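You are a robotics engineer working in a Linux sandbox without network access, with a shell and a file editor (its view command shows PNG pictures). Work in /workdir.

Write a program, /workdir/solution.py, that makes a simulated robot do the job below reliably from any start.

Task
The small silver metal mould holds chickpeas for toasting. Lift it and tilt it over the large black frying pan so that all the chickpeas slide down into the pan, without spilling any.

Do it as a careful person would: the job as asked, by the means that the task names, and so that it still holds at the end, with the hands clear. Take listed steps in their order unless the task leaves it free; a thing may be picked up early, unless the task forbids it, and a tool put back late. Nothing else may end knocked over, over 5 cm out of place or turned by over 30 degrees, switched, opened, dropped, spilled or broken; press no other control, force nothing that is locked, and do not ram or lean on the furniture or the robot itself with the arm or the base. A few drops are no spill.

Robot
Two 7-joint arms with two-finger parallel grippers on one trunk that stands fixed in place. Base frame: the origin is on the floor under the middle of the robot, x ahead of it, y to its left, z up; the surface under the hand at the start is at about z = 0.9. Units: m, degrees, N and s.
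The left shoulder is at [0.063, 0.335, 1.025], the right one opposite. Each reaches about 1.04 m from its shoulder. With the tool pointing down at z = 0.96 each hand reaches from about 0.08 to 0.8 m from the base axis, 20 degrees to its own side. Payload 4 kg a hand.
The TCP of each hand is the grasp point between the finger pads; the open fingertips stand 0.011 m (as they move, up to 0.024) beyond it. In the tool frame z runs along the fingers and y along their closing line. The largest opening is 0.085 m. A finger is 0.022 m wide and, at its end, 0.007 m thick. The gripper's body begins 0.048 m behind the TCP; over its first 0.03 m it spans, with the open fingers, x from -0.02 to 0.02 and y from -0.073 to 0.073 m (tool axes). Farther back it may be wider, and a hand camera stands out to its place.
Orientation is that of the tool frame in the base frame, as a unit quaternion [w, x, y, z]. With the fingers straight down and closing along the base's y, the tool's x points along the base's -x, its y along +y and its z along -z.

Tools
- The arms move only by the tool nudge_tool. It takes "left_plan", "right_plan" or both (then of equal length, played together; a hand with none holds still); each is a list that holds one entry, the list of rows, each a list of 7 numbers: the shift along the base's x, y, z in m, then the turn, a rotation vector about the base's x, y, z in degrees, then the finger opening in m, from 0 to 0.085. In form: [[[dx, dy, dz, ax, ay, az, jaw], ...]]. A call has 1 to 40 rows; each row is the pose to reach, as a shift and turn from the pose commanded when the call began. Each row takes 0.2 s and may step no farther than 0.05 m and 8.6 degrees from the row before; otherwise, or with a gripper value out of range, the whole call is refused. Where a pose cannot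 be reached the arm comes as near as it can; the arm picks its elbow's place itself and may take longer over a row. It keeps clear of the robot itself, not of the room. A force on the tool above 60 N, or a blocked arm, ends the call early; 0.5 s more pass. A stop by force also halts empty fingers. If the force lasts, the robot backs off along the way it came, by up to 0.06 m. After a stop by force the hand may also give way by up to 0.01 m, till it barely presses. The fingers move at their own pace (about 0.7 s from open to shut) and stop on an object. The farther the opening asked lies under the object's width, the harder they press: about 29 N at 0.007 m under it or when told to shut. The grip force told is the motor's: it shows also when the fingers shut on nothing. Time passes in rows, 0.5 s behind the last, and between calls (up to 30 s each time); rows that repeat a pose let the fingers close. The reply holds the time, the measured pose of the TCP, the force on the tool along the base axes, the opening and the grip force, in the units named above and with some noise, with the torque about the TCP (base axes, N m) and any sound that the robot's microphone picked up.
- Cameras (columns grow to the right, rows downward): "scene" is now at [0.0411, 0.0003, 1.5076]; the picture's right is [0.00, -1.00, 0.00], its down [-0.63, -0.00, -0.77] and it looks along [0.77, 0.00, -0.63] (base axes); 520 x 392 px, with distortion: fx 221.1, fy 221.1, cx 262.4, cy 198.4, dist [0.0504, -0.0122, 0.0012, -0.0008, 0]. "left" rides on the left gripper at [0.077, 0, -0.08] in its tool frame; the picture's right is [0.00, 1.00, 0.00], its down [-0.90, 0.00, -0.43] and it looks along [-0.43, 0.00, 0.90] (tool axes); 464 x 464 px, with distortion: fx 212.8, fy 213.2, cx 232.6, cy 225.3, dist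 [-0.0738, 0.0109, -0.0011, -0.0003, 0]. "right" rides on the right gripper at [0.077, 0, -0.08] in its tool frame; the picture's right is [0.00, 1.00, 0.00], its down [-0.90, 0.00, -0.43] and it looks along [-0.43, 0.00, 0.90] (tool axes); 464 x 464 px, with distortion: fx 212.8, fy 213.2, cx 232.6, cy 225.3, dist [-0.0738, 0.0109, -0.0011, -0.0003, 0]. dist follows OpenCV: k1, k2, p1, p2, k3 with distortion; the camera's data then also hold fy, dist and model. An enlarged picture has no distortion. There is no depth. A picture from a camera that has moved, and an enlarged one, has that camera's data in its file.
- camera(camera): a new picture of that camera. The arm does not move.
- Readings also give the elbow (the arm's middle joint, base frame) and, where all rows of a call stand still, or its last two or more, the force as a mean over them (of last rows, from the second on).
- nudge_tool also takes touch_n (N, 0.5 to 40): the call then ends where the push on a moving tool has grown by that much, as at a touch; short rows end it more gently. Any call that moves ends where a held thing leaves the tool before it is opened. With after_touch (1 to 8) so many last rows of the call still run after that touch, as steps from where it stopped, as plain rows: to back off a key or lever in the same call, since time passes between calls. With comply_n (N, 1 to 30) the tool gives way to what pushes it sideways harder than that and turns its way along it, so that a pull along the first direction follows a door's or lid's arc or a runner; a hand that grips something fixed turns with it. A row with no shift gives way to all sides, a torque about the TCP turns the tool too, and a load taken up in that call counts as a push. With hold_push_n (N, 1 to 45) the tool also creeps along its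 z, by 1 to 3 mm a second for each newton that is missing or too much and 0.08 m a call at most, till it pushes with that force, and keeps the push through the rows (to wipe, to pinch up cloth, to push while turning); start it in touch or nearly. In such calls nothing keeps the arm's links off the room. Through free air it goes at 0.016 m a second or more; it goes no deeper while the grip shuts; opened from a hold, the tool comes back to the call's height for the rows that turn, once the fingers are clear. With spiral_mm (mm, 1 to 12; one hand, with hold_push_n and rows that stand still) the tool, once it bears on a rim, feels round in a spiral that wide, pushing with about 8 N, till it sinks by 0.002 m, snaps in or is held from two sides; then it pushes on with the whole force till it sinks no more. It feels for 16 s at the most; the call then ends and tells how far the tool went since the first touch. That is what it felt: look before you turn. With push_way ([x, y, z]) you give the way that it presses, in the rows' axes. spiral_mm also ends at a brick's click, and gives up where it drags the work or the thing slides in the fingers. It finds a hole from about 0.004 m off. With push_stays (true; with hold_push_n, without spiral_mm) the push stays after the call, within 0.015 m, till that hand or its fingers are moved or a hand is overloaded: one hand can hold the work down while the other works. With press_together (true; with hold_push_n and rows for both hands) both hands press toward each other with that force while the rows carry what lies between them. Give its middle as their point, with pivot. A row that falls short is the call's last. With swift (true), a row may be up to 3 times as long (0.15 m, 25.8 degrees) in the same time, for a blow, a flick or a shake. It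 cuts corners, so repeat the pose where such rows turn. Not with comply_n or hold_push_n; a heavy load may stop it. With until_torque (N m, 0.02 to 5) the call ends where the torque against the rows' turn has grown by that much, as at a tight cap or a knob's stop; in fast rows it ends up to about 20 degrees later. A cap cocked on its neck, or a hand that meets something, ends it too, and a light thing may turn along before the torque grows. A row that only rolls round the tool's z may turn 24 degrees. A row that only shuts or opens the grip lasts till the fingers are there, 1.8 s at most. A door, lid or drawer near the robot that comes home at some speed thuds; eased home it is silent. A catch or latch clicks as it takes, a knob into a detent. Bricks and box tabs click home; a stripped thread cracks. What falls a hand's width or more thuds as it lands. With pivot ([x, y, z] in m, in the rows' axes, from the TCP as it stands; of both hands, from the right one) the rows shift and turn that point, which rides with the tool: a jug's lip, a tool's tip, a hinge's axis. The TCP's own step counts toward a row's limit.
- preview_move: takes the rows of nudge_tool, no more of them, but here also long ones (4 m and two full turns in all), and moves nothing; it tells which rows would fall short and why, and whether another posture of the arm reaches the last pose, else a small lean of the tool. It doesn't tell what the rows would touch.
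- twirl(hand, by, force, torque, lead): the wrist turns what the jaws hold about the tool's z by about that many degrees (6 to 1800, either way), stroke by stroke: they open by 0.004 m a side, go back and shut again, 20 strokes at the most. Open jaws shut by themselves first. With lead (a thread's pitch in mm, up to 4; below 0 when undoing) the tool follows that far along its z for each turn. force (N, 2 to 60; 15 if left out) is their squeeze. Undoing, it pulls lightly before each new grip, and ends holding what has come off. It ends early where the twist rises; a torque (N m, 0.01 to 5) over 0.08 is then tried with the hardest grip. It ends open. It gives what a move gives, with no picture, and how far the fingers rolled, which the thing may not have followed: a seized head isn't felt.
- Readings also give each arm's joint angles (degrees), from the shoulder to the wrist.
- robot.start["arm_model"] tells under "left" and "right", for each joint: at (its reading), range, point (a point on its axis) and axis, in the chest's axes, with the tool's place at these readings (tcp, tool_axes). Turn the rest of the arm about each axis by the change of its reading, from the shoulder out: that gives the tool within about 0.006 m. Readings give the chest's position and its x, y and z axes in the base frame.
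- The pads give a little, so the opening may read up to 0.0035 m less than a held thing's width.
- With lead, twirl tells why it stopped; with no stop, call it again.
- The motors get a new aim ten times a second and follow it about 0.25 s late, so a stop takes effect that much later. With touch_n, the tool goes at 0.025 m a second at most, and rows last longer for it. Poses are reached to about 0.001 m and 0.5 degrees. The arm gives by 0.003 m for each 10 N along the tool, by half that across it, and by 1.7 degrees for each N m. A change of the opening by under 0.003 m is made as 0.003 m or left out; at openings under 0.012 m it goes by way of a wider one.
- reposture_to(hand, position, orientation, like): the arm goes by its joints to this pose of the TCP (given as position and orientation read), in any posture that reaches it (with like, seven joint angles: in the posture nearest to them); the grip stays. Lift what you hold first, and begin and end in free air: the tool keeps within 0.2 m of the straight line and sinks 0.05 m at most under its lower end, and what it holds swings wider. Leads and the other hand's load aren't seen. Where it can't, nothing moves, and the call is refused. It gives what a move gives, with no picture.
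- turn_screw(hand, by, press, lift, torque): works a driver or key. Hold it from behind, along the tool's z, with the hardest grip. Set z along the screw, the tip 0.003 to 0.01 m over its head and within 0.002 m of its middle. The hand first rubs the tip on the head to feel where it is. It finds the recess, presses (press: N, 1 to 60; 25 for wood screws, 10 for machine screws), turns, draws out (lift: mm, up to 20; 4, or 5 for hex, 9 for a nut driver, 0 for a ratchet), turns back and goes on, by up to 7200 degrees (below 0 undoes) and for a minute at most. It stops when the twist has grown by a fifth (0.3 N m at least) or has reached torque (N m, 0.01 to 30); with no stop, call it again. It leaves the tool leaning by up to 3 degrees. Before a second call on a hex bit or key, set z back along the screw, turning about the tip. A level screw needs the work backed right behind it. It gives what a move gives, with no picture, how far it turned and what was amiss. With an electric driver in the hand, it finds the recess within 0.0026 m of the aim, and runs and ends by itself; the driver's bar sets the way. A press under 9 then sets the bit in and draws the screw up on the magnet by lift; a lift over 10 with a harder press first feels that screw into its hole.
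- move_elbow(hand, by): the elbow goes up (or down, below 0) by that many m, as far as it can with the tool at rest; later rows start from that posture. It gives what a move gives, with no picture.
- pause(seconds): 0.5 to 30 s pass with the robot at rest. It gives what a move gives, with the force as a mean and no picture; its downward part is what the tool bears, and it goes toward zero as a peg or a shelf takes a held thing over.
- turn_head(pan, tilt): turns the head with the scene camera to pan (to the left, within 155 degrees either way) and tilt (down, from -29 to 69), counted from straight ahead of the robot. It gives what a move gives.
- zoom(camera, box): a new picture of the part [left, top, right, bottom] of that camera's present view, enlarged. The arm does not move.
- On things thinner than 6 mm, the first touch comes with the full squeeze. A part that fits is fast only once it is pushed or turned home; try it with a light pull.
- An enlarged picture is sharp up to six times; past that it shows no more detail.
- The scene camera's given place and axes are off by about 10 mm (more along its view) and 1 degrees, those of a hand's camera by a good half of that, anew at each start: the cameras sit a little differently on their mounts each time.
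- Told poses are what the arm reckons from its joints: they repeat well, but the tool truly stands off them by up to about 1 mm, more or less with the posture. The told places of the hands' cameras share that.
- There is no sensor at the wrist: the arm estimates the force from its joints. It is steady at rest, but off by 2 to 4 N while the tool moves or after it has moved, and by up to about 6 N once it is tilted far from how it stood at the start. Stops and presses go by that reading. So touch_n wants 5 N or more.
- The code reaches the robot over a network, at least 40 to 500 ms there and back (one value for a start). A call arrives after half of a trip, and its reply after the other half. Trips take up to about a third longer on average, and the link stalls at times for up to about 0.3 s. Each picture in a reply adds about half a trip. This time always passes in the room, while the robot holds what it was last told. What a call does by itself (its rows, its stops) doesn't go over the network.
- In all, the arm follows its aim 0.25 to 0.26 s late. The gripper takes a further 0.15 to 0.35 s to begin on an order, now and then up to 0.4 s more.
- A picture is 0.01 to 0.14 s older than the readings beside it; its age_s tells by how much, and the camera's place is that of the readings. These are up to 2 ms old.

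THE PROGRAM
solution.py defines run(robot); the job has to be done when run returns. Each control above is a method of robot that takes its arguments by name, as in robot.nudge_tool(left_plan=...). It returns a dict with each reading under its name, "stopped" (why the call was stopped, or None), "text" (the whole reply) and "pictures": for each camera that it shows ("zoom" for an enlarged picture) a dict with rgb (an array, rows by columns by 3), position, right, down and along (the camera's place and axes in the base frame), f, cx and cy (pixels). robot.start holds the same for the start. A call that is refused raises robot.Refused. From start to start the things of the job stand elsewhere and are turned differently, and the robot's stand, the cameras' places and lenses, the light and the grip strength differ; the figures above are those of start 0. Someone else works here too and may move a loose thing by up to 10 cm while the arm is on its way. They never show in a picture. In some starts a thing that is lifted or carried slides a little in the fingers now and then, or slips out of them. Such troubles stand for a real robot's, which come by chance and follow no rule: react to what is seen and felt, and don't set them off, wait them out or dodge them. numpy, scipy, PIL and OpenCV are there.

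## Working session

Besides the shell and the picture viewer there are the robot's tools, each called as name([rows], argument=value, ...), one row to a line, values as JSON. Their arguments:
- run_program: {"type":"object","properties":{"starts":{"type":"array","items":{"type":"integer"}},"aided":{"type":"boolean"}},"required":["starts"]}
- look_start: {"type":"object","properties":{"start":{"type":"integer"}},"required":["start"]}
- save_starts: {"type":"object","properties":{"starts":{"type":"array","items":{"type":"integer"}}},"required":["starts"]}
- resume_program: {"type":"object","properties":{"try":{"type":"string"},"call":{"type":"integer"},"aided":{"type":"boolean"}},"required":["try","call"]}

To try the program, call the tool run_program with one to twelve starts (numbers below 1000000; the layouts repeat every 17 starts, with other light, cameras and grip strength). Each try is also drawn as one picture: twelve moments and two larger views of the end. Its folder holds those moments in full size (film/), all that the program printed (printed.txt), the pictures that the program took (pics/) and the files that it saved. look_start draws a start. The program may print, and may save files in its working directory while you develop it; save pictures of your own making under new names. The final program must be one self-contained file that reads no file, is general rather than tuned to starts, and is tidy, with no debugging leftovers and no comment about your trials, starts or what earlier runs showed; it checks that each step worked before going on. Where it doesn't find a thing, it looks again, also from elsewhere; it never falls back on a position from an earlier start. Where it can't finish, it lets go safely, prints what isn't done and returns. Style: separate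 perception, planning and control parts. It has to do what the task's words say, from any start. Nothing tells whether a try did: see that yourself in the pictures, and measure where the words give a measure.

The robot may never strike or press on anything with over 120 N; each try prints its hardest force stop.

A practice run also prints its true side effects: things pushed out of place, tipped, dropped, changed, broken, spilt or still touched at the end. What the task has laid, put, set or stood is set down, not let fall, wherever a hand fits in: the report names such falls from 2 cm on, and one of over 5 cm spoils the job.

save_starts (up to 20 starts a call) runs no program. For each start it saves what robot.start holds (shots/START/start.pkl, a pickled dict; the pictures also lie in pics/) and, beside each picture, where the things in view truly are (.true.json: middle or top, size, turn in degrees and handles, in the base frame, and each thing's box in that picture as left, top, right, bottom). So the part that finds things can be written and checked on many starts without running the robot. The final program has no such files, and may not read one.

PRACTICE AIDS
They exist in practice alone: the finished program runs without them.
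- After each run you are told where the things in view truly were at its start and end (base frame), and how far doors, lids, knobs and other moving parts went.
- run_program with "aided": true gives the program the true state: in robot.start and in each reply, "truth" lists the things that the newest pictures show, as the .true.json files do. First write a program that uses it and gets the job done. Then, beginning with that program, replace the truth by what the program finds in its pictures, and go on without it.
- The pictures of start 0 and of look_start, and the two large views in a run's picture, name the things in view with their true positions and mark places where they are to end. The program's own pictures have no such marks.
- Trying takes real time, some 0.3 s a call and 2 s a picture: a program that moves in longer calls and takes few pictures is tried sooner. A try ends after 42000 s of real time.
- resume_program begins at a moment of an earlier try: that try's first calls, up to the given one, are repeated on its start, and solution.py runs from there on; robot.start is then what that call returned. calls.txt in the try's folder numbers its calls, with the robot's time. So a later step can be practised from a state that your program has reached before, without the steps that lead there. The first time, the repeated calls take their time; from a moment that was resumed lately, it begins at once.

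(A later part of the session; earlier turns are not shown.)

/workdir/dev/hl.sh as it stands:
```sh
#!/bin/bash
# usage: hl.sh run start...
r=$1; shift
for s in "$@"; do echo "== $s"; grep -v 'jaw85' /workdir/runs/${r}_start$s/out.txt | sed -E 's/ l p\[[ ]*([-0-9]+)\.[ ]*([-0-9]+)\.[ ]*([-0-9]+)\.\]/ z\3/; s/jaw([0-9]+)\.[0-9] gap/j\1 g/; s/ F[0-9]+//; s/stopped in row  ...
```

run_program(starts=[3,16,2,8,5,11,6,10,14,0], aided=true)

```text
start 3: the program ran to its end; ended at 179 s after 83 calls; force stops 0; side effects: none; picture: runs/028_start3/film.png
truly, at the start (base frame, m): flan mould middle [0.44, 0.217, 0.924], turned -99.0 degrees; large frying pan middle [0.837, -0.283, 0.951], turned -98.0 degrees; oven function knob middle [0.412, -0.223, 0.8], turned to 0.0 degrees (shut 0.0, open 180.0); dishwasher half load button middle [0.388, 0.139, 0.783], slid to -0.0 (shut 0.0, open 0.002); dishwasher delay button middle [0.388, 0.176, 0.783], slid to -0.0 (shut 0.0, open 0.002); dishwasher start button middle [0.388, 0.041, 0.783], slid to -0.0 (shut 0.0, open 0.002); oven temperature knob middle [0.412, -0.293, 0.8], turned to 0.0 degrees (shut 0.0, open 275.0)
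truly, at the end (base frame, m): flan mould middle [0.438, 0.217, 0.924], turned -89.0 degrees; large frying pan middle [0.837, -0.283, 0.951], turned -98.0 degrees; sponge middle [0.46, -0.75, 0.916]; dishwasher quick button middle [0.388, 0.373, 0.783], slid to -0.0 (shut 0.0, open 0.002); dishwasher intensive button middle [0.388, 0.405, 0.783], slid to -0.0 (shut 0.0, open 0.002); dishwasher auto button middle [0.388, 0.437, 0.783], slid to -0.0 (shut 0.0, open 0.002); dishwasher eco button middle [0.388, 0.469, 0.783], slid to -0.0 (shut 0.0, open 0.002); saucepan middle [0.601, -0.402, 0.967], turned 75.0 degrees; dishwasher delay button middle [0.388, 0.176, 0.783], slid to -0.0 (shut 0.0, open 0.002); dishwasher power button middle [0.388, 0.513, 0.783], slid to -0.0 (shut 0.0, open 0.002); front right ring knob middle [0.412, -0.58, 0.8], turned to 0.0 degrees (shut 0.0, open 240.0); back right ring knob middle [0.412, -0.511, 0.8], turned to 0.0 degrees (shut 0.0, open 240.0); dishwasher half load button middle [0.388, 0.139, 0.783], slid to -0.0 (shut 0.0, open 0.002); tongs arm middle [0.876, 0.439, 0.996], turned to 0.2 degrees (shut 0.0, open 18.0); back left ring knob middle [0.412, -0.442, 0.8], turned to 0.0 degrees (shut 0.0, open 240.0)
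truly, parts that move: oven function knob turns from 0 (shut) to 180 (open) degrees: 0 at the start, 0 to 0 on the way, 0 at the end; dishwasher half load button slides from 0 (shut) to 2 (open) mm: -0 at the start, -0 to -0 on the way, -0 at the end; dishwasher delay button slides from 0 (shut) to 2 (open) mm: -0 at the start, -0 to -0 on the way, -0 at the end; dishwasher start button slides from 0 (shut) to 2 (open) mm: -0 at the start, -0 to -0 on the way, -0 at the end; oven temperature knob turns from 0 (shut) to 275 (open) degrees: 0 at the start, 0 to 0 on the way, 0 at the end; front right ring knob turns from 0 (shut) to 240 (open) degrees: 0 at the start, 0 to 0 on the way, 0 at the end; back right ring knob turns from 0 (shut) to 240 (open) degrees: 0 at the start, 0 to 0 on the way, 0 at the end; back left ring knob turns from 0 (shut) to 240 (open) degrees: 0 at the start, 0 to 0 on the way, 0 at the end
harness 60 0 0.96
Setback: harness.
debug 14.6 0.00
The mould is empty and the chickpeas lie in the pan.

start 16: the program ran to its end; ended at 139 s after 90 calls; force stops 0; side effects: flanera tipped; picture: runs/028_start16/film.png
truly, at the start (base frame, m): flan mould middle [0.659, 0.317, 0.924], turned -168.0 degrees; large frying pan middle [0.837, -0.283, 0.951], turned -98.0 degrees; oven function knob middle [0.412, -0.223, 0.8], turned to 0.0 degrees (shut 0.0, open 180.0); dishwasher power button middle [0.388, 0.513, 0.783], slid to -0.0 (shut 0.0, open 0.002); oven temperature knob middle [0.412, -0.293, 0.8], turned to 0.0 degrees (shut 0.0, open 275.0)
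truly, at the end (base frame, m): flan mould middle [0.88, 0.29, 0.929], turned -9.0 degrees; large frying pan middle [0.837, -0.283, 0.951], turned -98.0 degrees; sponge middle [0.46, -0.75, 0.916]; saucepan middle [0.601, -0.402, 0.967], turned 75.0 degrees; front right ring knob middle [0.412, -0.58, 0.8], turned to 0.0 degrees (shut 0.0, open 240.0); back right ring knob middle [0.412, -0.511, 0.8], turned to 0.0 degrees (shut 0.0, open 240.0); dishwasher power button middle [0.388, 0.513, 0.783], slid to -0.0 (shut 0.0, open 0.002); back left ring knob middle [0.412, -0.442, 0.8], turned to 0.0 degrees (shut 0.0, open 240.0)
truly, parts that move: oven function knob turns from 0 (shut) to 180 (open) degrees: 0 at the start, 0 to 0 on the way, 0 at the end; dishwasher power button slides from 0 (shut) to 2 (open) mm: -0 at the start, -0 to -0 on the way, -0 at the end; oven temperature knob turns from 0 (shut) to 275 (open) degrees: 0 at the start, 0 to 0 on the way, 0 at the end; front right ring knob turns from 0 (shut) to 240 (open) degrees: 0 at the start, 0 to 0 on the way, 0 at the end; back right ring knob turns from 0 (shut) to 240 (open) degrees: 0 at the start, 0 to 0 on the way, 0 at the end; back left ring knob turns from 0 (shut) to 240 (open) degrees: 0 at the start, 0 to 0 on the way, 0 at the end; dishwasher eco button slides from 0 (shut) to 2 (open) mm: -0 at the start, -0 to -0 on the way, -0 at the end; dishwasher quick button slides from 0 (shut) to 2 (open) mm: -0 at the start, -0 to -0 on the way, -0 at the end
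Setback: the mould is not between the fingers.
debug fallen 0.43 [781. 359. 929.] 84 82 down 0.39
debug fallen 0.39 [777. 364. 929.] 84 82 down 0.38
debug fallen 0.43 [782. 351. 929.] 88 82 down 0.37
debug fallen 0.45 [775. 359. 929.] 88 82 down 0.40
debug fallen 0.41 [784. 360. 929.] 84 82 down 0.36
Could not go on: the mould is not to be seen on the counter.
Not done: the chickpeas have not all been poured.
Not done: the mould has not been seen standing in its place again.
debug 21.1 0.00

start 2: the program ran to its end; ended at 171 s after 103 calls; force stops 0; side effects: flanera tipped; picture: runs/028_start2/film.png
truly, at the start (base frame, m): flan mould middle [0.526, 0.39, 0.924], turned -162.0 degrees; large frying pan middle [0.787, -0.283, 0.951], turned -98.0 degrees; oven function knob middle [0.362, -0.223, 0.8], turned to 0.0 degrees (shut 0.0, open 180.0); dishwasher delay button middle [0.338, 0.176, 0.783], slid to -0.0 (shut 0.0, open 0.002); dishwasher half load button middle [0.338, 0.139, 0.783], slid to -0.0 (shut 0.0, open 0.002); oven temperature knob middle [0.362, -0.293, 0.8], turned to 0.0 degrees (shut 0.0, open 275.0)
truly, at the end (base frame, m): flan mould middle [0.424, 0.298, 0.924], turned 92.0 degrees; large frying pan middle [0.787, -0.283, 0.951], turned -98.0 degrees; sponge middle [0.41, -0.75, 0.916]; saucepan middle [0.551, -0.402, 0.967], turned 75.0 degrees; tongs arm middle [0.826, 0.439, 0.996], turned to 0.2 degrees (shut 0.0, open 18.0); dishwasher quick button middle [0.338, 0.373, 0.783], slid to -0.0 (shut 0.0, open 0.002); dishwasher intensive button middle [0.338, 0.405, 0.783], slid to -0.0 (shut 0.0, open 0.002); kitchen tongs middle [0.854, 0.432, 1.02], turned 167.0 degrees; front right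 ring knob middle [0.362, -0.58, 0.8], turned to 0.0 degrees (shut 0.0, open 240.0); dishwasher auto button middle [0.338, 0.437, 0.783], slid to -0.0 (shut 0.0, open 0.002); back right ring knob middle [0.362, -0.511, 0.8], turned to 0.0 degrees (shut 0.0, open 240.0); dishwasher eco button middle [0.338, 0.469, 0.783], slid to -0.0 (shut 0.0, open 0.002); nylon scraper middle [0.841, 0.509, 1.011], turned 73.0 degrees; microwave door middle [0.528, -0.934, 1.051], turned to 0.0 degrees (shut 0.0, open 100.0); dishwasher delay button middle [0.338, 0.176, 0.783], slid to -0.0 (shut 0.0, open 0.002); wooden fork middle [0.852, 0.526, 1.029], turned 88.0 degrees
truly, parts that move: oven function knob turns from 0 (shut) to 180 (open) degrees: 0 at the start, 0 to 0 on the way, 0 at the end; dishwasher delay button slides from 0 (shut) to 2 (open) mm: -0 at the start, -0 to -0 on the way, -0 at the end; dishwasher half load button slides from 0 (shut) to 2 (open) mm: -0 at the start, -0 to -0 on the way, -0 at the end; oven temperature knob turns from 0 (shut) to 275 (open) degrees: 0 at the start, 0 to 0 on the way, 0 at the end; front right ring knob turns from 0 (shut) to 240 (open) degrees: 0 at the start, 0 to 0 on the way, 0 at the end; back right ring knob turns from 0 (shut) to 240 (open) degrees: 0 at the start, 0 to 0 on the way, 0 at the end; microwave door turns from 0 (shut) to 100 (open) degrees: 0 at the start, 0 to 0 on the way, 0 at the end; back left ring knob turns from 0 (shut) to 240 (open) degrees: 0 at the start, 0 to 0 on the way, 0 at the end
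harness 35 90 0.985
Setback: harness.
debug fallen 0.67 [412. 294. 929.] 120 82 down 0.31
truth [([0.424, 0.298, 0.924], 180, 92.0)]
The mould has fallen over; picking it up.
debug fallen 0.36 [369. 348. 929.] 180 82 down 0.32
Setback: the hand's camera does not see the fallen mould.
Could not go on: it found no way there; nothing moved.
Not done: the chickpeas have not all been poured.
Not done: the mould has not been seen standing in its place again.
debug 19.6 0.03

start 8: the program ran to its end; ended at 196 s after 101 calls; force stops 0; side effects: none; picture: runs/028_start8/film.png
truly, at the start (base frame, m): flan mould middle [0.33, 0.142, 0.924], turned -46.0 degrees; large frying pan middle [0.737, -0.233, 0.951], turned -98.0 degrees; saucepan middle [0.501, -0.352, 0.967], turned 75.0 degrees; oven function knob middle [0.312, -0.173, 0.8], turned to 0.0 degrees (shut 0.0, open 180.0); oven temperature knob middle [0.312, -0.243, 0.8], turned to 0.0 degrees (shut 0.0, open 275.0); dishwasher half load button middle [0.288, 0.189, 0.783], slid to -0.0 (shut 0.0, open 0.002); dishwasher delay button middle [0.288, 0.226, 0.783], slid to -0.0 (shut 0.0, open 0.002); front left ring knob middle [0.312, -0.323, 0.8], turned to 0.0 degrees (shut 0.0, open 240.0); dishwasher start button middle [0.288, 0.091, 0.783], slid to -0.0 (shut 0.0, open 0.002)
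truly, at the end (base frame, m): flan mould middle [0.327, 0.139, 0.924], turned 159.0 degrees; large frying pan middle [0.737, -0.233, 0.951], turned -98.0 degrees; sponge middle [0.36, -0.7, 0.916]; tongs arm middle [0.776, 0.489, 0.996], turned to 0.2 degrees (shut 0.0, open 18.0); saucepan middle [0.501, -0.352, 0.967], turned 75.0 degrees; kitchen tongs middle [0.804, 0.482, 1.02], turned 167.0 degrees; nylon serving spoon middle [0.84, 0.507, 1.044], turned -53.0 degrees; front right ring knob middle [0.312, -0.53, 0.8], turned to 0.0 degrees (shut 0.0, open 240.0); nylon scraper middle [0.791, 0.56, 1.011], turned 73.0 degrees; microwave door middle [0.478, -0.884, 1.051], turned to 0.0 degrees (shut 0.0, open 100.0); tongs lock ring middle [0.877, 0.465, 1.156], slid to 0.0 (shut 0.0, open 0.006); back right ring knob middle [0.312, -0.461, 0.8], turned to 0.0 degrees (shut 0.0, open 240.0); wooden fork middle [0.802, 0.576, 1.029], turned 88.0 degrees; salt jar middle [0.838, 0.417, 0.959], turned -90.0 degrees; dishwasher quick button middle [0.288, 0.423, 0.783], slid to -0.0 (shut 0.0, open 0.002); wooden spatula middle [0.864, 0.52, 1.067], turned -27.0 degrees
truly, parts that move: oven function knob turns from 0 (shut) to 180 (open) degrees: 0 at the start, 0 to 0 on the way, 0 at the end; oven temperature knob turns from 0 (shut) to 275 (open) degrees: 0 at the start, 0 to 0 on the way, 0 at the end; dishwasher half load button slides from 0 (shut) to 2 (open) mm: -0 at the start, -0 to -0 on the way, -0 at the end; dishwasher delay button slides from 0 (shut) to 2 (open) mm: -0 at the start, -0 to -0 on the way, -0 at the end; front left ring knob turns from 0 (shut) to 240 (open) degrees: 0 at the start, 0 to 0 on the way, 0 at the end; dishwasher start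 button slides from 0 (shut) to 2 (open) mm: -0 at the start, -0 to -0 on the way, -0 at the end; front right ring knob turns from 0 (shut) to 240 (open) degrees: 0 at the start, 0 to 0 on the way, 0 at the end; microwave door turns from 0 (shut) to 100 (open) degrees: 0 at the start, 0 to 0 on the way, 0 at the end
harness 35 90 0.985
Setback: harness.
debug fallen 0.90 [408.  79. 929.] 324 82 down 0.55
truth [([0.417, 0.083, 0.929], 82, -121.0)]
The mould has fallen over; picking it up.
debug fallen 0.89 [414.  83. 929.] 328 82 down 0.61
Could not go on: it found no way there; nothing moved.
debug 21.0 0.00
The mould is empty and the chickpeas lie in the pan.

start 5: the program ran to its end; ended at 183 s after 93 calls; force stops 0; side effects: flanera tipped; picture: runs/028_start5/film.png
truly, at the start (base frame, m): flan mould middle [0.497, 0.347, 0.924], turned 130.0 degrees; large frying pan middle [0.787, -0.283, 0.951], turned -98.0 degrees; oven function knob middle [0.362, -0.223, 0.8], turned to 0.0 degrees (shut 0.0, open 180.0); dishwasher start button middle [0.338, 0.041, 0.783], slid to -0.0 (shut 0.0, open 0.002); oven temperature knob middle [0.362, -0.293, 0.8], turned to 0.0 degrees (shut 0.0, open 275.0)
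truly, at the end (base frame, m): flan mould middle [0.508, 0.571, 0.924], turned -39.0 degrees; large frying pan middle [0.787, -0.283, 0.951], turned -98.0 degrees; sponge middle [0.41, -0.75, 0.916]; dishwasher quick button middle [0.338, 0.373, 0.783], slid to -0.0 (shut 0.0, open 0.002); dishwasher intensive button middle [0.338, 0.405, 0.783], slid to -0.0 (shut 0.0, open 0.002); dishwasher auto button middle [0.338, 0.437, 0.783], slid to -0.0 (shut 0.0, open 0.002); tongs arm middle [0.826, 0.439, 0.996], turned to 0.2 degrees (shut 0.0, open 18.0); dishwasher eco button middle [0.338, 0.469, 0.783], slid to -0.0 (shut 0.0, open 0.002); saucepan middle [0.551, -0.402, 0.967], turned 75.0 degrees; kitchen tongs middle [0.854, 0.432, 1.02], turned 167.0 degrees; dishwasher power button middle [0.338, 0.513, 0.783], slid to -0.0 (shut 0.0, open 0.002); dishwasher delay button middle [0.338, 0.176, 0.783], slid to -0.0 (shut 0.0, open 0.002); nylon scraper middle [0.841, 0.509, 1.011], turned 73.0 degrees; dishwasher half load button middle [0.338, 0.139, 0.783], slid to -0.0 (shut 0.0, open 0.002); wooden fork middle [0.852, 0.526, 1.029], turned 88.0 degrees; front right ring knob middle [0.362, -0.58, 0.8], turned to 0.0 degrees (shut 0.0, open 240.0)
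truly, parts that move: oven function knob turns from 0 (shut) to 180 (open) degrees: 0 at the start, 0 to 0 on the way, 0 at the end; dishwasher start button slides from 0 (shut) to 2 (open) mm: -0 at the start, -0 to -0 on the way, -0 at the end; oven temperature knob turns from 0 (shut) to 275 (open) degrees: 0 at the start, 0 to 0 on the way, 0 at the end; front right ring knob turns from 0 (shut) to 240 (open) degrees: 0 at the start, 0 to 0 on the way, 0 at the end; microwave door turns from 0 (shut) to 100 (open) degrees: 0 at the start, 0 to 0 on the way, 0 at the end; back right ring knob turns from 0 (shut) to 240 (open) degrees: 0 at the start, 0 to 0 on the way, 0 at the end; back left ring knob turns from 0 (shut) to 240 (open) degrees: 0 at the start, 0 to 0 on the way, 0 at the end; tongs arm turns from 0 (shut) to 18 (open) degrees: 0.2 at the start, 0.2 to 0.2 on the way, 0.2 at the end
harness 45 60 0.98
Setback: harness.
debug fallen 0.80 [609. 426. 929.] 24 82 down 0.74
truth [([0.597, 0.409, 0.929], 82, 112.0)]
The mould has fallen over; picking it up.
debug fallen 0.53 [595. 403. 929.] 28 82 down 0.48
Could not go on: it found no way there; nothing moved.
Could not go on: the mould is not between the fingers.
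Not done: the chickpeas have not all been poured.
Not done: the mould has not been seen standing in its place again.
debug 19.6 0.00

start 11: the program ran to its end; ended at 1049 s after 525 calls; force stops 0; side effects: none; picture: runs/028_start11/film.png
truly, at the start (base frame, m): flan mould middle [0.61, 0.135, 0.924], turned 4.0 degrees; large frying pan middle [0.787, -0.283, 0.951], turned -98.0 degrees; saucepan middle [0.551, -0.402, 0.967], turned 75.0 degrees; oven function knob middle [0.362, -0.223, 0.8], turned to 0.0 degrees (shut 0.0, open 180.0)
truly, at the end (base frame, m): large frying pan middle [0.787, -0.283, 0.951], turned -98.0 degrees; tongs arm middle [0.826, 0.439, 0.996], turned to 0.2 degrees (shut 0.0, open 18.0); dishwasher quick button middle [0.338, 0.373, 0.783], slid to -0.0 (shut 0.0, open 0.002); sponge middle [0.41, -0.75, 0.916]; dishwasher intensive button middle [0.338, 0.405, 0.783], slid to -0.0 (shut 0.0, open 0.002); saucepan middle [0.551, -0.402, 0.967], turned 75.0 degrees; kitchen tongs middle [0.854, 0.432, 1.02], turned 167.0 degrees; dishwasher auto button middle [0.338, 0.437, 0.783], slid to -0.0 (shut 0.0, open 0.002); dishwasher eco button middle [0.338, 0.469, 0.783], slid to -0.0 (shut 0.0, open 0.002); nylon scraper middle [0.841, 0.509, 1.011], turned 73.0 degrees; dishwasher delay button middle [0.338, 0.176, 0.783], slid to -0.0 (shut 0.0, open 0.002); wooden fork middle [0.852, 0.526, 1.029], turned 88.0 degrees; dishwasher power button middle [0.338, 0.513, 0.783], slid to -0.0 (shut 0.0, open 0.002); nylon serving spoon middle [0.89, 0.457, 1.044], turned -53.0 degrees; dishwasher half load button middle [0.338, 0.139, 0.783], slid to -0.0 (shut 0.0, open 0.002); front right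 ring knob middle [0.362, -0.58, 0.8], turned to 0.0 degrees (shut 0.0, open 240.0)
truly, parts that move: oven function knob turns from 0 (shut) to 180 (open) degrees: 0 at the start, 0 to 0 on the way, 0 at the end; front right ring knob turns from 0 (shut) to 240 (open) degrees: 0 at the start, 0 to 0 on the way, 0 at the end; back right ring knob turns from 0 (shut) to 240 (open) degrees: 0 at the start, 0 to 0 on the way, 0 at the end; tongs arm turns from 0 (shut) to 18 (open) degrees: 0.2 at the start, 0.2 to 0.2 on the way, 0.2 at the end; dishwasher quick button slides from 0 (shut) to 2 (open) mm: -0 at the start, -0 to -0 on the way, -0 at the end; dishwasher intensive button slides from 0 (shut) to 2 (open) mm: -0 at the start, -0 to -0 on the way, -0 at the end; dishwasher auto button slides from 0 (shut) to 2 (open) mm: -0 at the start, -0 to -0 on the way, -0 at the end; dishwasher eco button slides from 0 (shut) to 2 (open) mm: -0 at the start, -0 to -0 on the way, -0 at the end
 -100.0)]
The mould has fallen over; picking it up.
debug fallen 0.48 [553. -59. 929.] 92 82 down 0.27
Setback: the mould is not between the fingers.
debug fallen 0.53 [608. -48. 929.] 88 82 down 0.37
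truth [([0.149, 0.527, 0.024], 0, -100.0)]
The mould has fallen over; picking it up.
debug fallen 0.47 [557. -59. 929.] 88 82 down 0.31
Setback: the mould is not between the fingers.
debug fallen 0.51 [638. -48. 929.] 88 82 down 0.36
truth [([0.149, 0.527, 0.024], 0, -100.0)]
The mould has fallen over; picking it up.
debug fallen 0.47 [644. -59. 929.] 88 82 down 0.31
Setback: the mould is not between the fingers.
debug fallen 0.53 [606. -48. 929.] 88 82 down 0.33
truth [([0.149, 0.527, 0.024], 0, -100.0)]
The mould has fallen over; picking it up.
debug fallen 0.50 [654. -59. 929.] 88 82 down 0.29
Setback: the mould is not between the fingers.
debug fallen 0.56 [604. -48. 929.] 88 82 down 0.33
truth [([0.149, 0.527, 0.024], 0, -100.0)]
The mould has fallen over; picking it up.
debug fallen 0.47 [584. -59. 929.] 92 82 down 0.27
Setback: the mould is not between the fingers.
debug fallen 0.53 [598. -50. 929.] 84 82 down 0.35
truth [([0.149, 0.527, 0.024], 0, -100.0)]
The mould has fallen over; picking it up.
debug fallen 0.46 [548. -59. 929.] 88 82 down 0.28
Setback: the mould is not between the fingers.
debug fallen 0.53 [604. -48. 929.] 88 82 down 0.32
truth [([0.149, 0.527, 0.024], 0, -100.0)]
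The mould has fallen over; picking it up.
debug fallen 0.47 [552. -59. 929.] 88 82 down 0.27
Setback: the mould is not between the fingers.
debug fallen 0.55 [606. -48. 929.] 88 82 down 0.34
truth [([0.149, 0.527, 0.024], 0, -100.0)]
The mould has fallen over; picking it up.
debug fallen 0.47 [657. -59. 929.] 88 82 down 0.30
Setback: the mould is not between the fingers.
debug fallen 0.54 [600. -50. 929.] 84 82 down 0.35
truth [([0.149, 0.527, 0.024], 0, -100.0)]
The mould has fallen over; picking it up.
debug fallen 0.49 [636. -59. 929.] 88 82 down 0.25
Setback: the mould is not between the fingers.
debug fallen 0.53 [600. -50. 929.] 84 82 down 0.35
truth [([0.149, 0.527, 0.024], 0, -100.0)]
The mould has fallen over; picking it up.
debug fallen 0.47 [550. -59. 929.] 92 82 down 0.27
Setback: the mould is not between the fingers.
Could not go on: there were too many setbacks.
Not done: the chickpeas have not all been poured.
Not done: the mould has not been seen standing in its place again.
debug 19.8 1.07
The chickpeas are poured, but some seem to lie outside the pan.

start 6: the program ran to its end; ended at 631 s after 425 calls; force stops 0; side effects: flanera tipped; picture: runs/028_start6/film.png
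truly, at the start (base frame, m): flan mould middle [0.579, 0.17, 0.924], turned 20.0 degrees; large frying pan middle [0.737, -0.283, 0.951], turned -98.0 degrees; dishwasher half load button middle [0.288, 0.139, 0.783], slid to -0.0 (shut 0.0, open 0.002); dishwasher delay button middle [0.288, 0.176, 0.783], slid to -0.0 (shut 0.0, open 0.002); saucepan middle [0.501, -0.402, 0.967], turned 75.0 degrees; oven function knob middle [0.312, -0.223, 0.8], turned to 0.0 degrees (shut 0.0, open 180.0); dishwasher start button middle [0.288, 0.041, 0.783], slid to -0.0 (shut 0.0, open 0.002); hood visor middle [0.657, -0.321, 1.495], slid to 0.0 (shut 0.0, open 0.15)
truly, at the end (base frame, m): flan mould middle [0.428, 0.235, 0.924], turned -179.0 degrees; large frying pan middle [0.737, -0.283, 0.951], turned -98.0 degrees; tongs arm middle [0.776, 0.439, 0.996], turned to 0.2 degrees (shut 0.0, open 18.0); saucepan middle [0.501, -0.402, 0.967], turned 75.0 degrees; kitchen tongs middle [0.804, 0.432, 1.02], turned 167.0 degrees; sponge middle [0.36, -0.75, 0.916]; nylon scraper middle [0.791, 0.509, 1.011], turned 73.0 degrees; nylon serving spoon middle [0.84, 0.457, 1.044], turned -53.0 degrees; wooden fork middle [0.802, 0.526, 1.029], turned 88.0 degrees; hood light button middle [0.6, -0.521, 1.506], slid to -0.0 (shut 0.0, open 0.002); plastic cooking spoon middle [0.825, 0.537, 1.047], turned 101.0 degrees; salt jar middle [0.838, 0.367, 0.959], turned -90.0 degrees; wooden spatula middle [0.864, 0.47, 1.067], turned -27.0 degrees; utensil crock middle [0.815, 0.493, 0.97], turned -90.0 degrees; dishwasher quick button middle [0.288, 0.373, 0.783], slid to -0.0 (shut 0.0, open 0.002); dishwasher intensive button middle [0.288, 0.405, 0.783], slid to -0.0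 (shut 0.0, open 0.002)
truly, parts that move: dishwasher half load button slides from 0 (shut) to 2 (open) mm: -0 at the start, -0 to -0 on the way, -0 at the end; dishwasher delay button slides from 0 (shut) to 2 (open) mm: -0 at the start, -0 to -0 on the way, -0 at the end; oven function knob turns from 0 (shut) to 180 (open) degrees: 0 at the start, 0 to 0 on the way, 0 at the end; dishwasher start button slides from 0 (shut) to 2 (open) mm: -0 at the start, -0 to -0 on the way, -0 at the end; hood visor slides from 0 (shut) to 150 (open) mm: 0 at the start, 0 to 0 on the way, 0 at the end; front right ring knob turns from 0 (shut) to 240 (open) degrees: 0 at the start, 0 to 0 on the way, 0 at the end; back right ring knob turns from 0 (shut) to 240 (open) degrees: 0 at the start, 0 to 0 on the way, 0 at the end; microwave door turns from 0 (shut) to 100 (open) degrees: 0 at the start, 0 to 0 on the way, 0 at the end
d pose is now the measured one.
Setback: the mould is not between the fingers.
debug fallen 0.60 [412. 221. 929.] 100 82 down 0.45
truth [([0.428, 0.235, 0.924], 180, -179.0)]
The mould has fallen over; picking it up.
debug fallen 0.36 [425. 240. 929.] 100 82 down 0.24
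Setback: the hand's camera does not see the fallen mould.
debug fallen 0.62 [412. 221. 929.] 100 82 down 0.47
truth [([0.428, 0.235, 0.924], 180, -179.0)]
The mould has fallen over; picking it up.
debug fallen 0.40 [425. 240. 929.] 100 82 down 0.27
Setback: the hand's camera does not see the fallen mould.
debug fallen 0.61 [412. 221. 929.] 100 82 down 0.47
truth [([0.428, 0.235, 0.924], 180, -179.0)]
The mould has fallen over; picking it up.
debug fallen 0.36 [424. 240. 929.] 100 82 down 0.25
Setback: the hand's camera does not see the fallen mould.
debug fallen 0.60 [412. 221. 929.] 100 82 down 0.47
truth [([0.428, 0.235, 0.924], 180, -179.0)]
The mould has fallen over; picking it up.
debug fallen 0.40 [424. 240. 929.] 100 82 down 0.26
Setback: the hand's camera does not see the fallen mould.
debug fallen 0.60 [412. 221. 929.] 100 82 down 0.45
truth [([0.428, 0.235, 0.924], 180, -179.0)]
The mould has fallen over; picking it up.
debug fallen 0.38 [424. 240. 929.] 100 82 down 0.25
Setback: the hand's camera does not see the fallen mould.
debug fallen 0.58 [412. 221. 929.] 100 82 down 0.43
truth [([0.428, 0.235, 0.924], 180, -179.0)]
The mould has fallen over; picking it up.
debug fallen 0.39 [425. 241. 929.] 100 82 down 0.27
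Setback: the hand's camera does not see the fallen mould.
debug fallen 0.62 [412. 221. 929.] 100 82 down 0.46
truth [([0.428, 0.235, 0.924], 180, -179.0)]
The mould has fallen over; picking it up.
debug fallen 0.37 [424. 240. 929.] 100 82 down 0.26
Setback: the hand's camera does not see the fallen mould.
debug fallen 0.61 [412. 221. 929.] 100 82 down 0.46
truth [([0.428, 0.235, 0.924], 180, -179.0)]
The mould has fallen over; picking it up.
debug fallen 0.38 [424. 240. 929.] 100 82 down 0.25
Setback: the hand's camera does not see the fallen mould.
debug fallen 0.60 [412. 221. 929.] 100 82 down 0.47
truth [([0.428, 0.235, 0.924], 180, -179.0)]
The mould has fallen over; picking it up.
debug fallen 0.37 [424. 240. 929.] 100 82 down 0.25
Setback: the hand's camera does not see the fallen mould.
Could not go on: there were too many setbacks.
Not done: the chickpeas have not all been poured.
Not done: the mould has not been seen standing in its place again.
debug 19.8 0.00

start 10: the program ran to its end; ended at 200 s after 102 calls; force stops 0; side effects: none; picture: runs/028_start10/film.png
truly, at the start (base frame, m): flan mould middle [0.756, 0.235, 0.924], turned -147.0 degrees; large frying pan middle [0.837, -0.283, 0.951], turned -98.0 degrees; oven function knob middle [0.412, -0.223, 0.8], turned to 0.0 degrees (shut 0.0, open 180.0); oven temperature knob middle [0.412, -0.293, 0.8], turned to 0.0 degrees (shut 0.0, open 275.0); dishwasher power button middle [0.388, 0.513, 0.783], slid to -0.0 (shut 0.0, open 0.002); dishwasher eco button middle [0.388, 0.469, 0.783], slid to -0.0 (shut 0.0, open 0.002)
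truly, at the end (base frame, m): flan mould middle [0.751, 0.235, 0.924], turned 85.0 degrees; large frying pan middle [0.837, -0.283, 0.951], turned -98.0 degrees; sponge middle [0.46, -0.75, 0.916]; dishwasher quick button middle [0.388, 0.373, 0.783], slid to -0.0 (shut 0.0, open 0.002); dishwasher intensive button middle [0.388, 0.405, 0.783], slid to -0.0 (shut 0.0, open 0.002); dishwasher auto button middle [0.388, 0.437, 0.783], slid to -0.0 (shut 0.0, open 0.002); dishwasher eco button middle [0.388, 0.469, 0.783], slid to -0.0 (shut 0.0, open 0.002); saucepan middle [0.601, -0.402, 0.967], turned 75.0 degrees; dishwasher delay button middle [0.388, 0.176, 0.783], slid to -0.0 (shut 0.0, open 0.002); dishwasher power button middle [0.388, 0.513, 0.783], slid to -0.0 (shut 0.0, open 0.002); front right ring knob middle [0.412, -0.58, 0.8], turned to 0.0 degrees (shut 0.0, open 240.0); back right ring knob middle [0.412, -0.511, 0.8], turned to 0.0 degrees (shut 0.0, open 240.0); dishwasher half load button middle [0.388, 0.139, 0.783], slid to -0.0 (shut 0.0, open 0.002); back left ring knob middle [0.412, -0.442, 0.8], turned to 0.0 degrees (shut 0.0, open 240.0); tongs arm middle [0.876, 0.439, 0.996], turned to 0.2 degrees (shut 0.0, open 18.0)
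truly, parts that move: oven function knob turns from 0 (shut) to 180 (open) degrees: 0 at the start, 0 to 0 on the way, 0 at the end; oven temperature knob turns from 0 (shut) to 275 (open) degrees: 0 at the start, 0 to 0 on the way, 0 at the end; dishwasher power button slides from 0 (shut) to 2 (open) mm: -0 at the start, -0 to -0 on the way, -0 at the end; dishwasher eco button slides from 0 (shut) to 2 (open) mm: -0 at the start, -0 to -0 on the way, -0 at the end; front right ring knob turns from 0 (shut) to 240 (open) degrees: 0 at the start, 0 to 0 on the way, 0 at the end; back right ring knob turns from 0 (shut) to 240 (open) degrees: 0 at the start, 0 to 0 on the way, 0 at the end; back left ring knob turns from 0 (shut) to 240 (open) degrees: 0 at the start, 0 to 0 on the way, 0 at the end; dishwasher quick button slides from 0 (shut) to 2 (open) mm: -0 at the start, -0 to -0 on the way, -0 at the end
harness 20 175 0.995
Setback: harness.
debug fallen 0.74 [701. 284. 929.] 300 82 down 0.47
truth [([0.68, 0.259, 0.931], 76, 34.0)]
The mould has fallen over; picking it up.
debug fallen 0.70 [676. 257. 929.] 292 82 down 0.50
Could not go on: it found no way there; nothing moved.
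debug 17.4 0.08
The mould is empty and the chickpeas lie in the pan.

start 14: the program ran to its end; ended at 603 s after 179 calls; force stops 0; side effects: flanera tipped; picture: runs/028_start14/film.png
truly, at the start (base frame, m): flan mould middle [0.646, 0.161, 0.924], turned -115.0 degrees; large frying pan middle [0.837, -0.333, 0.951], turned -98.0 degrees; oven function knob middle [0.412, -0.273, 0.8], turned to 0.0 degrees (shut 0.0, open 180.0); dishwasher delay button middle [0.388, 0.126, 0.783], slid to -0.0 (shut 0.0, open 0.002); dishwasher half load button middle [0.388, 0.089, 0.783], slid to -0.0 (shut 0.0, open 0.002); oven temperature knob middle [0.412, -0.343, 0.8], turned to 0.0 degrees (shut 0.0, open 275.0)
truly, at the end (base frame, m): flan mould middle [0.753, 0.198, 0.929], turned 113.0 degrees; large frying pan middle [0.837, -0.333, 0.951], turned -98.0 degrees; dishwasher quick button middle [0.388, 0.323, 0.783], slid to -0.0 (shut 0.0, open 0.002); dishwasher intensive button middle [0.388, 0.355, 0.783], slid to -0.0 (shut 0.0, open 0.002); dishwasher auto button middle [0.388, 0.387, 0.783], slid to -0.0 (shut 0.0, open 0.002); dishwasher eco button middle [0.388, 0.419, 0.783], slid to -0.0 (shut 0.0, open 0.002); saucepan middle [0.601, -0.452, 0.967], turned 75.0 degrees; dishwasher power button middle [0.388, 0.463, 0.783], slid to -0.0 (shut 0.0, open 0.002); sponge middle [0.46, -0.8, 0.916]; back right ring knob middle [0.412, -0.561, 0.8], turned to 0.0 degrees (shut 0.0, open 240.0); tongs arm middle [0.876, 0.389, 0.996], turned to 0.2 degrees (shut 0.0, open 18.0); back left ring knob middle [0.412, -0.492, 0.8], turned to 0.0 degrees (shut 0.0, open 240.0); front right ring knob middle [0.412, -0.63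, 0.8], turned to 0.0 degrees (shut 0.0, open 240.0); dishwasher delay button middle [0.388, 0.126, 0.783], slid to -0.0 (shut 0.0, open 0.002); kitchen tongs middle [0.904, 0.382, 1.02], turned 167.0 degrees; front left ring knob middle [0.412, -0.423, 0.8], turned to 0.0 degrees (shut 0.0, open 240.0)
truly, parts that move: oven function knob turns from 0 (shut) to 180 (open) degrees: 0 at the start, 0 to 0 on the way, 0 at the end; dishwasher delay button slides from 0 (shut) to 2 (open) mm: -0 at the start, -0 to -0 on the way, -0 at the end; dishwasher half load button slides from 0 (shut) to 2 (open) mm: -0 at the start, -0 to -0 on the way, -0 at the end; oven temperature knob turns from 0 (shut) to 275 (open) degrees: 0 at the start, 0 to 0 on the way, 0 at the end; back right ring knob turns from 0 (shut) to 240 (open) degrees: 0 at the start, 0 to 0 on the way, 0 at the end; back left ring knob turns from 0 (shut) to 240 (open) degrees: 0 at the start, 0 to 0 on the way, 0 at the end; front right ring knob turns from 0 (shut) to 240 (open) degrees: 0 at the start, 0 to 0 on the way, 0 at the end; front left ring knob turns from 0 (shut) to 240 (open) degrees: 0 at the start, 0 to 0 on the way, 0 at the end
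harness 35 90 0.985
Setback: harness.
Setback: the mould is not where it was expected.
Setback: the mould is not where it was expected.
Setback: the mould is not where it was expected.
Setback: the mould is not where it was expected.
Setback: the mould is not where it was expected.
Setback: the mould is not where it was expected.
Setback: the mould is not where it was expected.
Setback: the mould is not where it was expected.
Setback: the mould is not where it was expected.
Setback: the mould is not where it was expected.
Setback: the mould is not where it was expected.
Could not go on: there were too many setbacks.
Not done: the chickpeas have not all been poured.
Not done: the mould has not been seen standing in its place again.
debug 18.5 0.00

start 0: the program ran to its end; ended at 197 s after 83 calls; force stops 0; side effects: none; picture: runs/028_start0/film.png
truly, at the start (base frame, m): flan mould middle [0.452, 0.338, 0.924], turned -121.0 degrees; large frying pan middle [0.837, -0.283, 0.951], turned -98.0 degrees; dishwasher delay button middle [0.388, 0.176, 0.783], slid to -0.0 (shut 0.0, open 0.002); dishwasher half load button middle [0.388, 0.139, 0.783], slid to -0.0 (shut 0.0, open 0.002); oven function knob middle [0.412, -0.223, 0.8], turned to 0.0 degrees (shut 0.0, open 180.0); dishwasher start button middle [0.388, 0.041, 0.783], slid to -0.0 (shut 0.0, open 0.002)
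truly, at the end (base frame, m): flan mould middle [0.453, 0.338, 0.924], turned 111.0 degrees; large frying pan middle [0.837, -0.283, 0.951], turned -98.0 degrees; sponge middle [0.46, -0.75, 0.916]; dishwasher quick button middle [0.388, 0.373, 0.783], slid to -0.0 (shut 0.0, open 0.002); dishwasher intensive button middle [0.388, 0.405, 0.783], slid to -0.0 (shut 0.0, open 0.002); dishwasher auto button middle [0.388, 0.437, 0.783], slid to -0.0 (shut 0.0, open 0.002); saucepan middle [0.601, -0.402, 0.967], turned 75.0 degrees; dishwasher eco button middle [0.388, 0.469, 0.783], slid to -0.0 (shut 0.0, open 0.002); dishwasher delay button middle [0.388, 0.176, 0.783], slid to -0.0 (shut 0.0, open 0.002); front right ring knob middle [0.412, -0.58, 0.8], turned to 0.0 degrees (shut 0.0, open 240.0); dishwasher power button middle [0.388, 0.513, 0.783], slid to -0.0 (shut 0.0, open 0.002); back right ring knob middle [0.412, -0.511, 0.8], turned to 0.0 degrees (shut 0.0, open 240.0); dishwasher half load button middle [0.388, 0.139, 0.783], slid to -0.0 (shut 0.0, open 0.002); tongs arm middle [0.876, 0.439, 0.996], turned to 0.2 degrees (shut 0.0, open 18.0); microwave door middle [0.578, -0.934, 1.051], turned to 0.0 degrees (shut 0.0, open 100.0); back left ring knob middle [0.412, -0.442, 0.8], turned to 0.0 degrees (shut 0.0, open 240.0)
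truly, parts that move: dishwasher delay button slides from 0 (shut) to 2 (open) mm: -0 at the start, -0 to -0 on the way, -0 at the end; dishwasher half load button slides from 0 (shut) to 2 (open) mm: -0 at the start, -0 to -0 on the way, -0 at the end; oven function knob turns from 0 (shut) to 180 (open) degrees: 0 at the start, 0 to 0 on the way, 0 at the end; dishwasher start button slides from 0 (shut) to 2 (open) mm: -0 at the start, -0 to -0 on the way, -0 at the end; front right ring knob turns from 0 (shut) to 240 (open) degrees: 0 at the start, 0 to 0 on the way, 0 at the end; back right ring knob turns from 0 (shut) to 240 (open) degrees: 0 at the start, 0 to 0 on the way, 0 at the end; microwave door turns from 0 (shut) to 100 (open) degrees: 0 at the start, 0 to 0 on the way, 0 at the end; back left ring knob turns from 0 (shut) to 240 (open) degrees: 0 at the start, 0 to 0 on the way, 0 at the end
harness 25 140 0.995
Setback: harness.
debug 20.1 0.00
The mould is empty and the chickpeas lie in the pan.
```

```bash
cd /workdir && dev/hl.sh 028 16 | cut -c1-2500; dev/hl.sh 028 8 10 5 | cut -c1-2600; head -c 700 runs/028_start11/printed.txt; echo; head -c 900 runs/028_start6/printed.txt
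```

```text
== 16
55 z928 u19 j54 g68.8 m[-3,1,4] t0 y15|60 z928 u19 j54 g64.0 m[-3,0,4] t0 y1|61 z949 u19 j54 g64.0 m[-3,0,4] t0 y1|64 z1089 u19 j54 g64.0 m[-3,0,4] t0 y0|68 z1113 u19 j54 g64.0 m[-3,0,4] t0 y0|72 z1044 u45 j54 g61.2 m[2,1,1] t33 y16|76 z979 u76 j54 g59.6 m[ 5,-0,1] t67 y-9|78 z980 u76 j50 g59.6 m[ 5,-0,-0] t67 y-9|81 z989 u129 j50 g59.6 m[ 4,-0,-0] t118 y-10|87 z1058 u19 j50 g57.2 m[ 9,0,-1] t6 y0|91 z1114 u19 j50 g54.8 m[13,1,-2] t9 y-1|92 z1114 u19 j45 g54.8 m[13,0,-2] t9 y-1|95 z1092 u19 j45 g46.4 m[ -75,-116,149] t58 y19 STOP14|97 z1092 u19 j37 g37.2 m[ -93,-118,233] t82 y-23|
== 8
57 z929 u19 j54 g64.0 m[-4,-1,0] t1 y-1|58 z950 u19 j54 g64.0 m[-5,-1,-0] t0 y-1|60 z1090 u19 j54 g64.0 m[-4,-1,-0] t0 y-2|65 z1110 u19 j54 g64.0 m[-3,-1,1] t1 y-2|70 z1040 u48 j54 g64.0 m[-4,-1,1] t33 y16|74 z974 u77 j54 g64.0 m[-5,0,1] t65 y-7|77 z981 u127 j54 g64.0 m[-4,1,1] t111 y-8|82 z1056 u19 j54 g64.0 m[-3,-1,1] t0 y-1|84 z1111 u19 j54 g64.0 m[-4,-2,1] t0 y-1|88 z1090 u19 j54 g64.0 m[-4,-1,0] t1 y-1|92 z984 u90 j54 g64.0 m[-5,1,1] t79 y9|171 z933 u101 j54 g68.8 m[ 1,-1,3] t82 y-28|174 z1105 u101 j54 g68.8 m[ 1,-0,3] t82 y-29|180 z1091 u19 j54 g68.8 m[ 1,-0,2] t0 y29|182 z954 u19 j54 g68.8 m[ 1,-0,2] t1 y29|185 z927 u19 j54 g68.8 m[ 1,-1,2] t1 y29|
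== 10
59 z928 u19 j54 g63.7 m[-3,1,3] t1 y-2|61 z949 u19 j54 g63.7 m[-9,0,0] t16 y-1|63 z1090 u19 j54 g61.6 m[-3,0,1] t12 y-0|66 z1116 u19 j54 g61.6 m[-4,0,1] t12 y-1|71 z1047 u45 j54 g61.6 m[-3,1,1] t40 y13|75 z982 u76 j54 g61.6 m[-3,1,1] t72 y-13|78 z992 u130 j54 g61.6 m[-1,0,1] t124 y-13|84 z1061 u19 j54 g60.5 m[-0,0,0] t12 y-1|86 z1116 u19 j54 g60.5 m[-1,1,0] t12 y-0|89 z1090 u19 j54 g60.5 m[-1,0,1] t12 y-0|94 z995 u159 j54 g58.3 m[ 5,-1,-1] t154 y1|96 z995 u159 j49 g58.3 m[ 5,-1,-0] t154 y1|175 z932 u99 j54 g63.2 m[-1,1,1] t76 y-0|179 z1105 u99 j54 g63.2 m[-0,0,1] t76 y-1|184 z1090 u19 j54 g60.5 m[ 4,1,-0] t1 y-0|187 z955 u19 j54 g60.5 m[5,1,0] t1 y-0|189 z926 u19 j54 g58.9 m[ 7,2,-0] t2 y-0|
== 5
60 z928 u19 j54 g64.0 m[-3,-1,-0] t2 y-3|61 z948 u19 j54 g64.0 m[-3,-0,-1] t2 y-3|63 z1091 u19 j54 g64.0 m[-3,-1,-1] t2 y-3|68 z1114 u19 j54 g64.0 m[-2,-1,0] t3 y-3|73 z1044 u48 j54 g63.6 m[-2,-1,0] t30 y8|78 z978 u77 j54 g63.6 m[-3,0,-0] t61 y21|80 z985 u127 j54 g63.6 m[-4,3,1] t108 y23|86 z1060 u19 j54 g63.2 m[ 2,1,-1] t9 y-0|88 z1114 u19 j54 g63.2 m[ 2,2,-1] t9 y-0|92 z1090 u19 j54 g63.2 m[ 2,2,-2] t8 y-1|95 z980 u69 j54 g63.2 m[ 0,2,-2] t48 y22|171 z932 u101 j54 g68.0 m[ 5,-3,2] t82 y-22|174 z1104 u101 j54 g65.6 m[ 8,-1,2] t82 y-28|180 z1090 u20 j54 g54.4 m[-185,-111,-93] t170 y-9 STOP29|182 z1090 u20 j45 g45.2 m[-218,-130,-120] t180 y-21|
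Setback: the mould is not between the fingers.
debug fallen 0.53 [604. -48. 929.] 88 82 down 0.38
truth [([0.149, 0.527, 0.024], 0, -100.0)]
The mould has fallen over; picking it up.
debug fallen 0.48 [552. -59. 929.] 88 82 down 0.31
Setback: the mould is not between the fingers.
debug fallen 0.58 [602. -50. 929.] 84 82 down 0.35
truth [([0.149, 0.527, 0.024], 0, -100.0)]
The mould has fallen over; picking it up.
debug fallen 0.48 [553. -59. 929.] 92 82 down 0.27
Setback: the mould is not between the fingers.
debug fallen 0.53 [608. -48. 929.] 88 82 down 0.37
truth [([0.149, 0.527, 0.024], 0, -100.0)]
The mould has fallen over; picking it up.
debug fallen 0.47 [557. -59. 929.] 88 82 down 0.3
harness 20 175 0.995
Setback: harness.
debug fallen 0.82 [615. 213. 929.] 184 82 down 0.67
truth [([0.624, 0.226, 0.929], 82, 74.0)]
The mould has fallen over; picking it up.
debug fallen 0.62 [624. 227. 929.] 176 82 down 0.53
Setback: the left arm was stopped: stopped in row 8 (left hand): the held thing left the tool; the commanded pose is now the measured one.
Setback: the mould is not between the fingers.
debug fallen 0.60 [412. 221. 929.] 100 82 down 0.45
truth [([0.428, 0.235, 0.924], 180, -179.0)]
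The mould has fallen over; picking it up.
debug fallen 0.36 [425. 240. 929.] 100 82 down 0.24
Setback: the hand's camera does not see the fallen mould.
debug fallen 0.62 [412. 221. 929.] 100 82 down 0.47
truth [([0.428, 0.235, 0.924], 180, -179.0)]
The mould has fallen over; picking it up.
debug fallen 0.40 [425. 240. 929.] 100 82 down 0.27
Setback: the hand's camera does not see the fal
```

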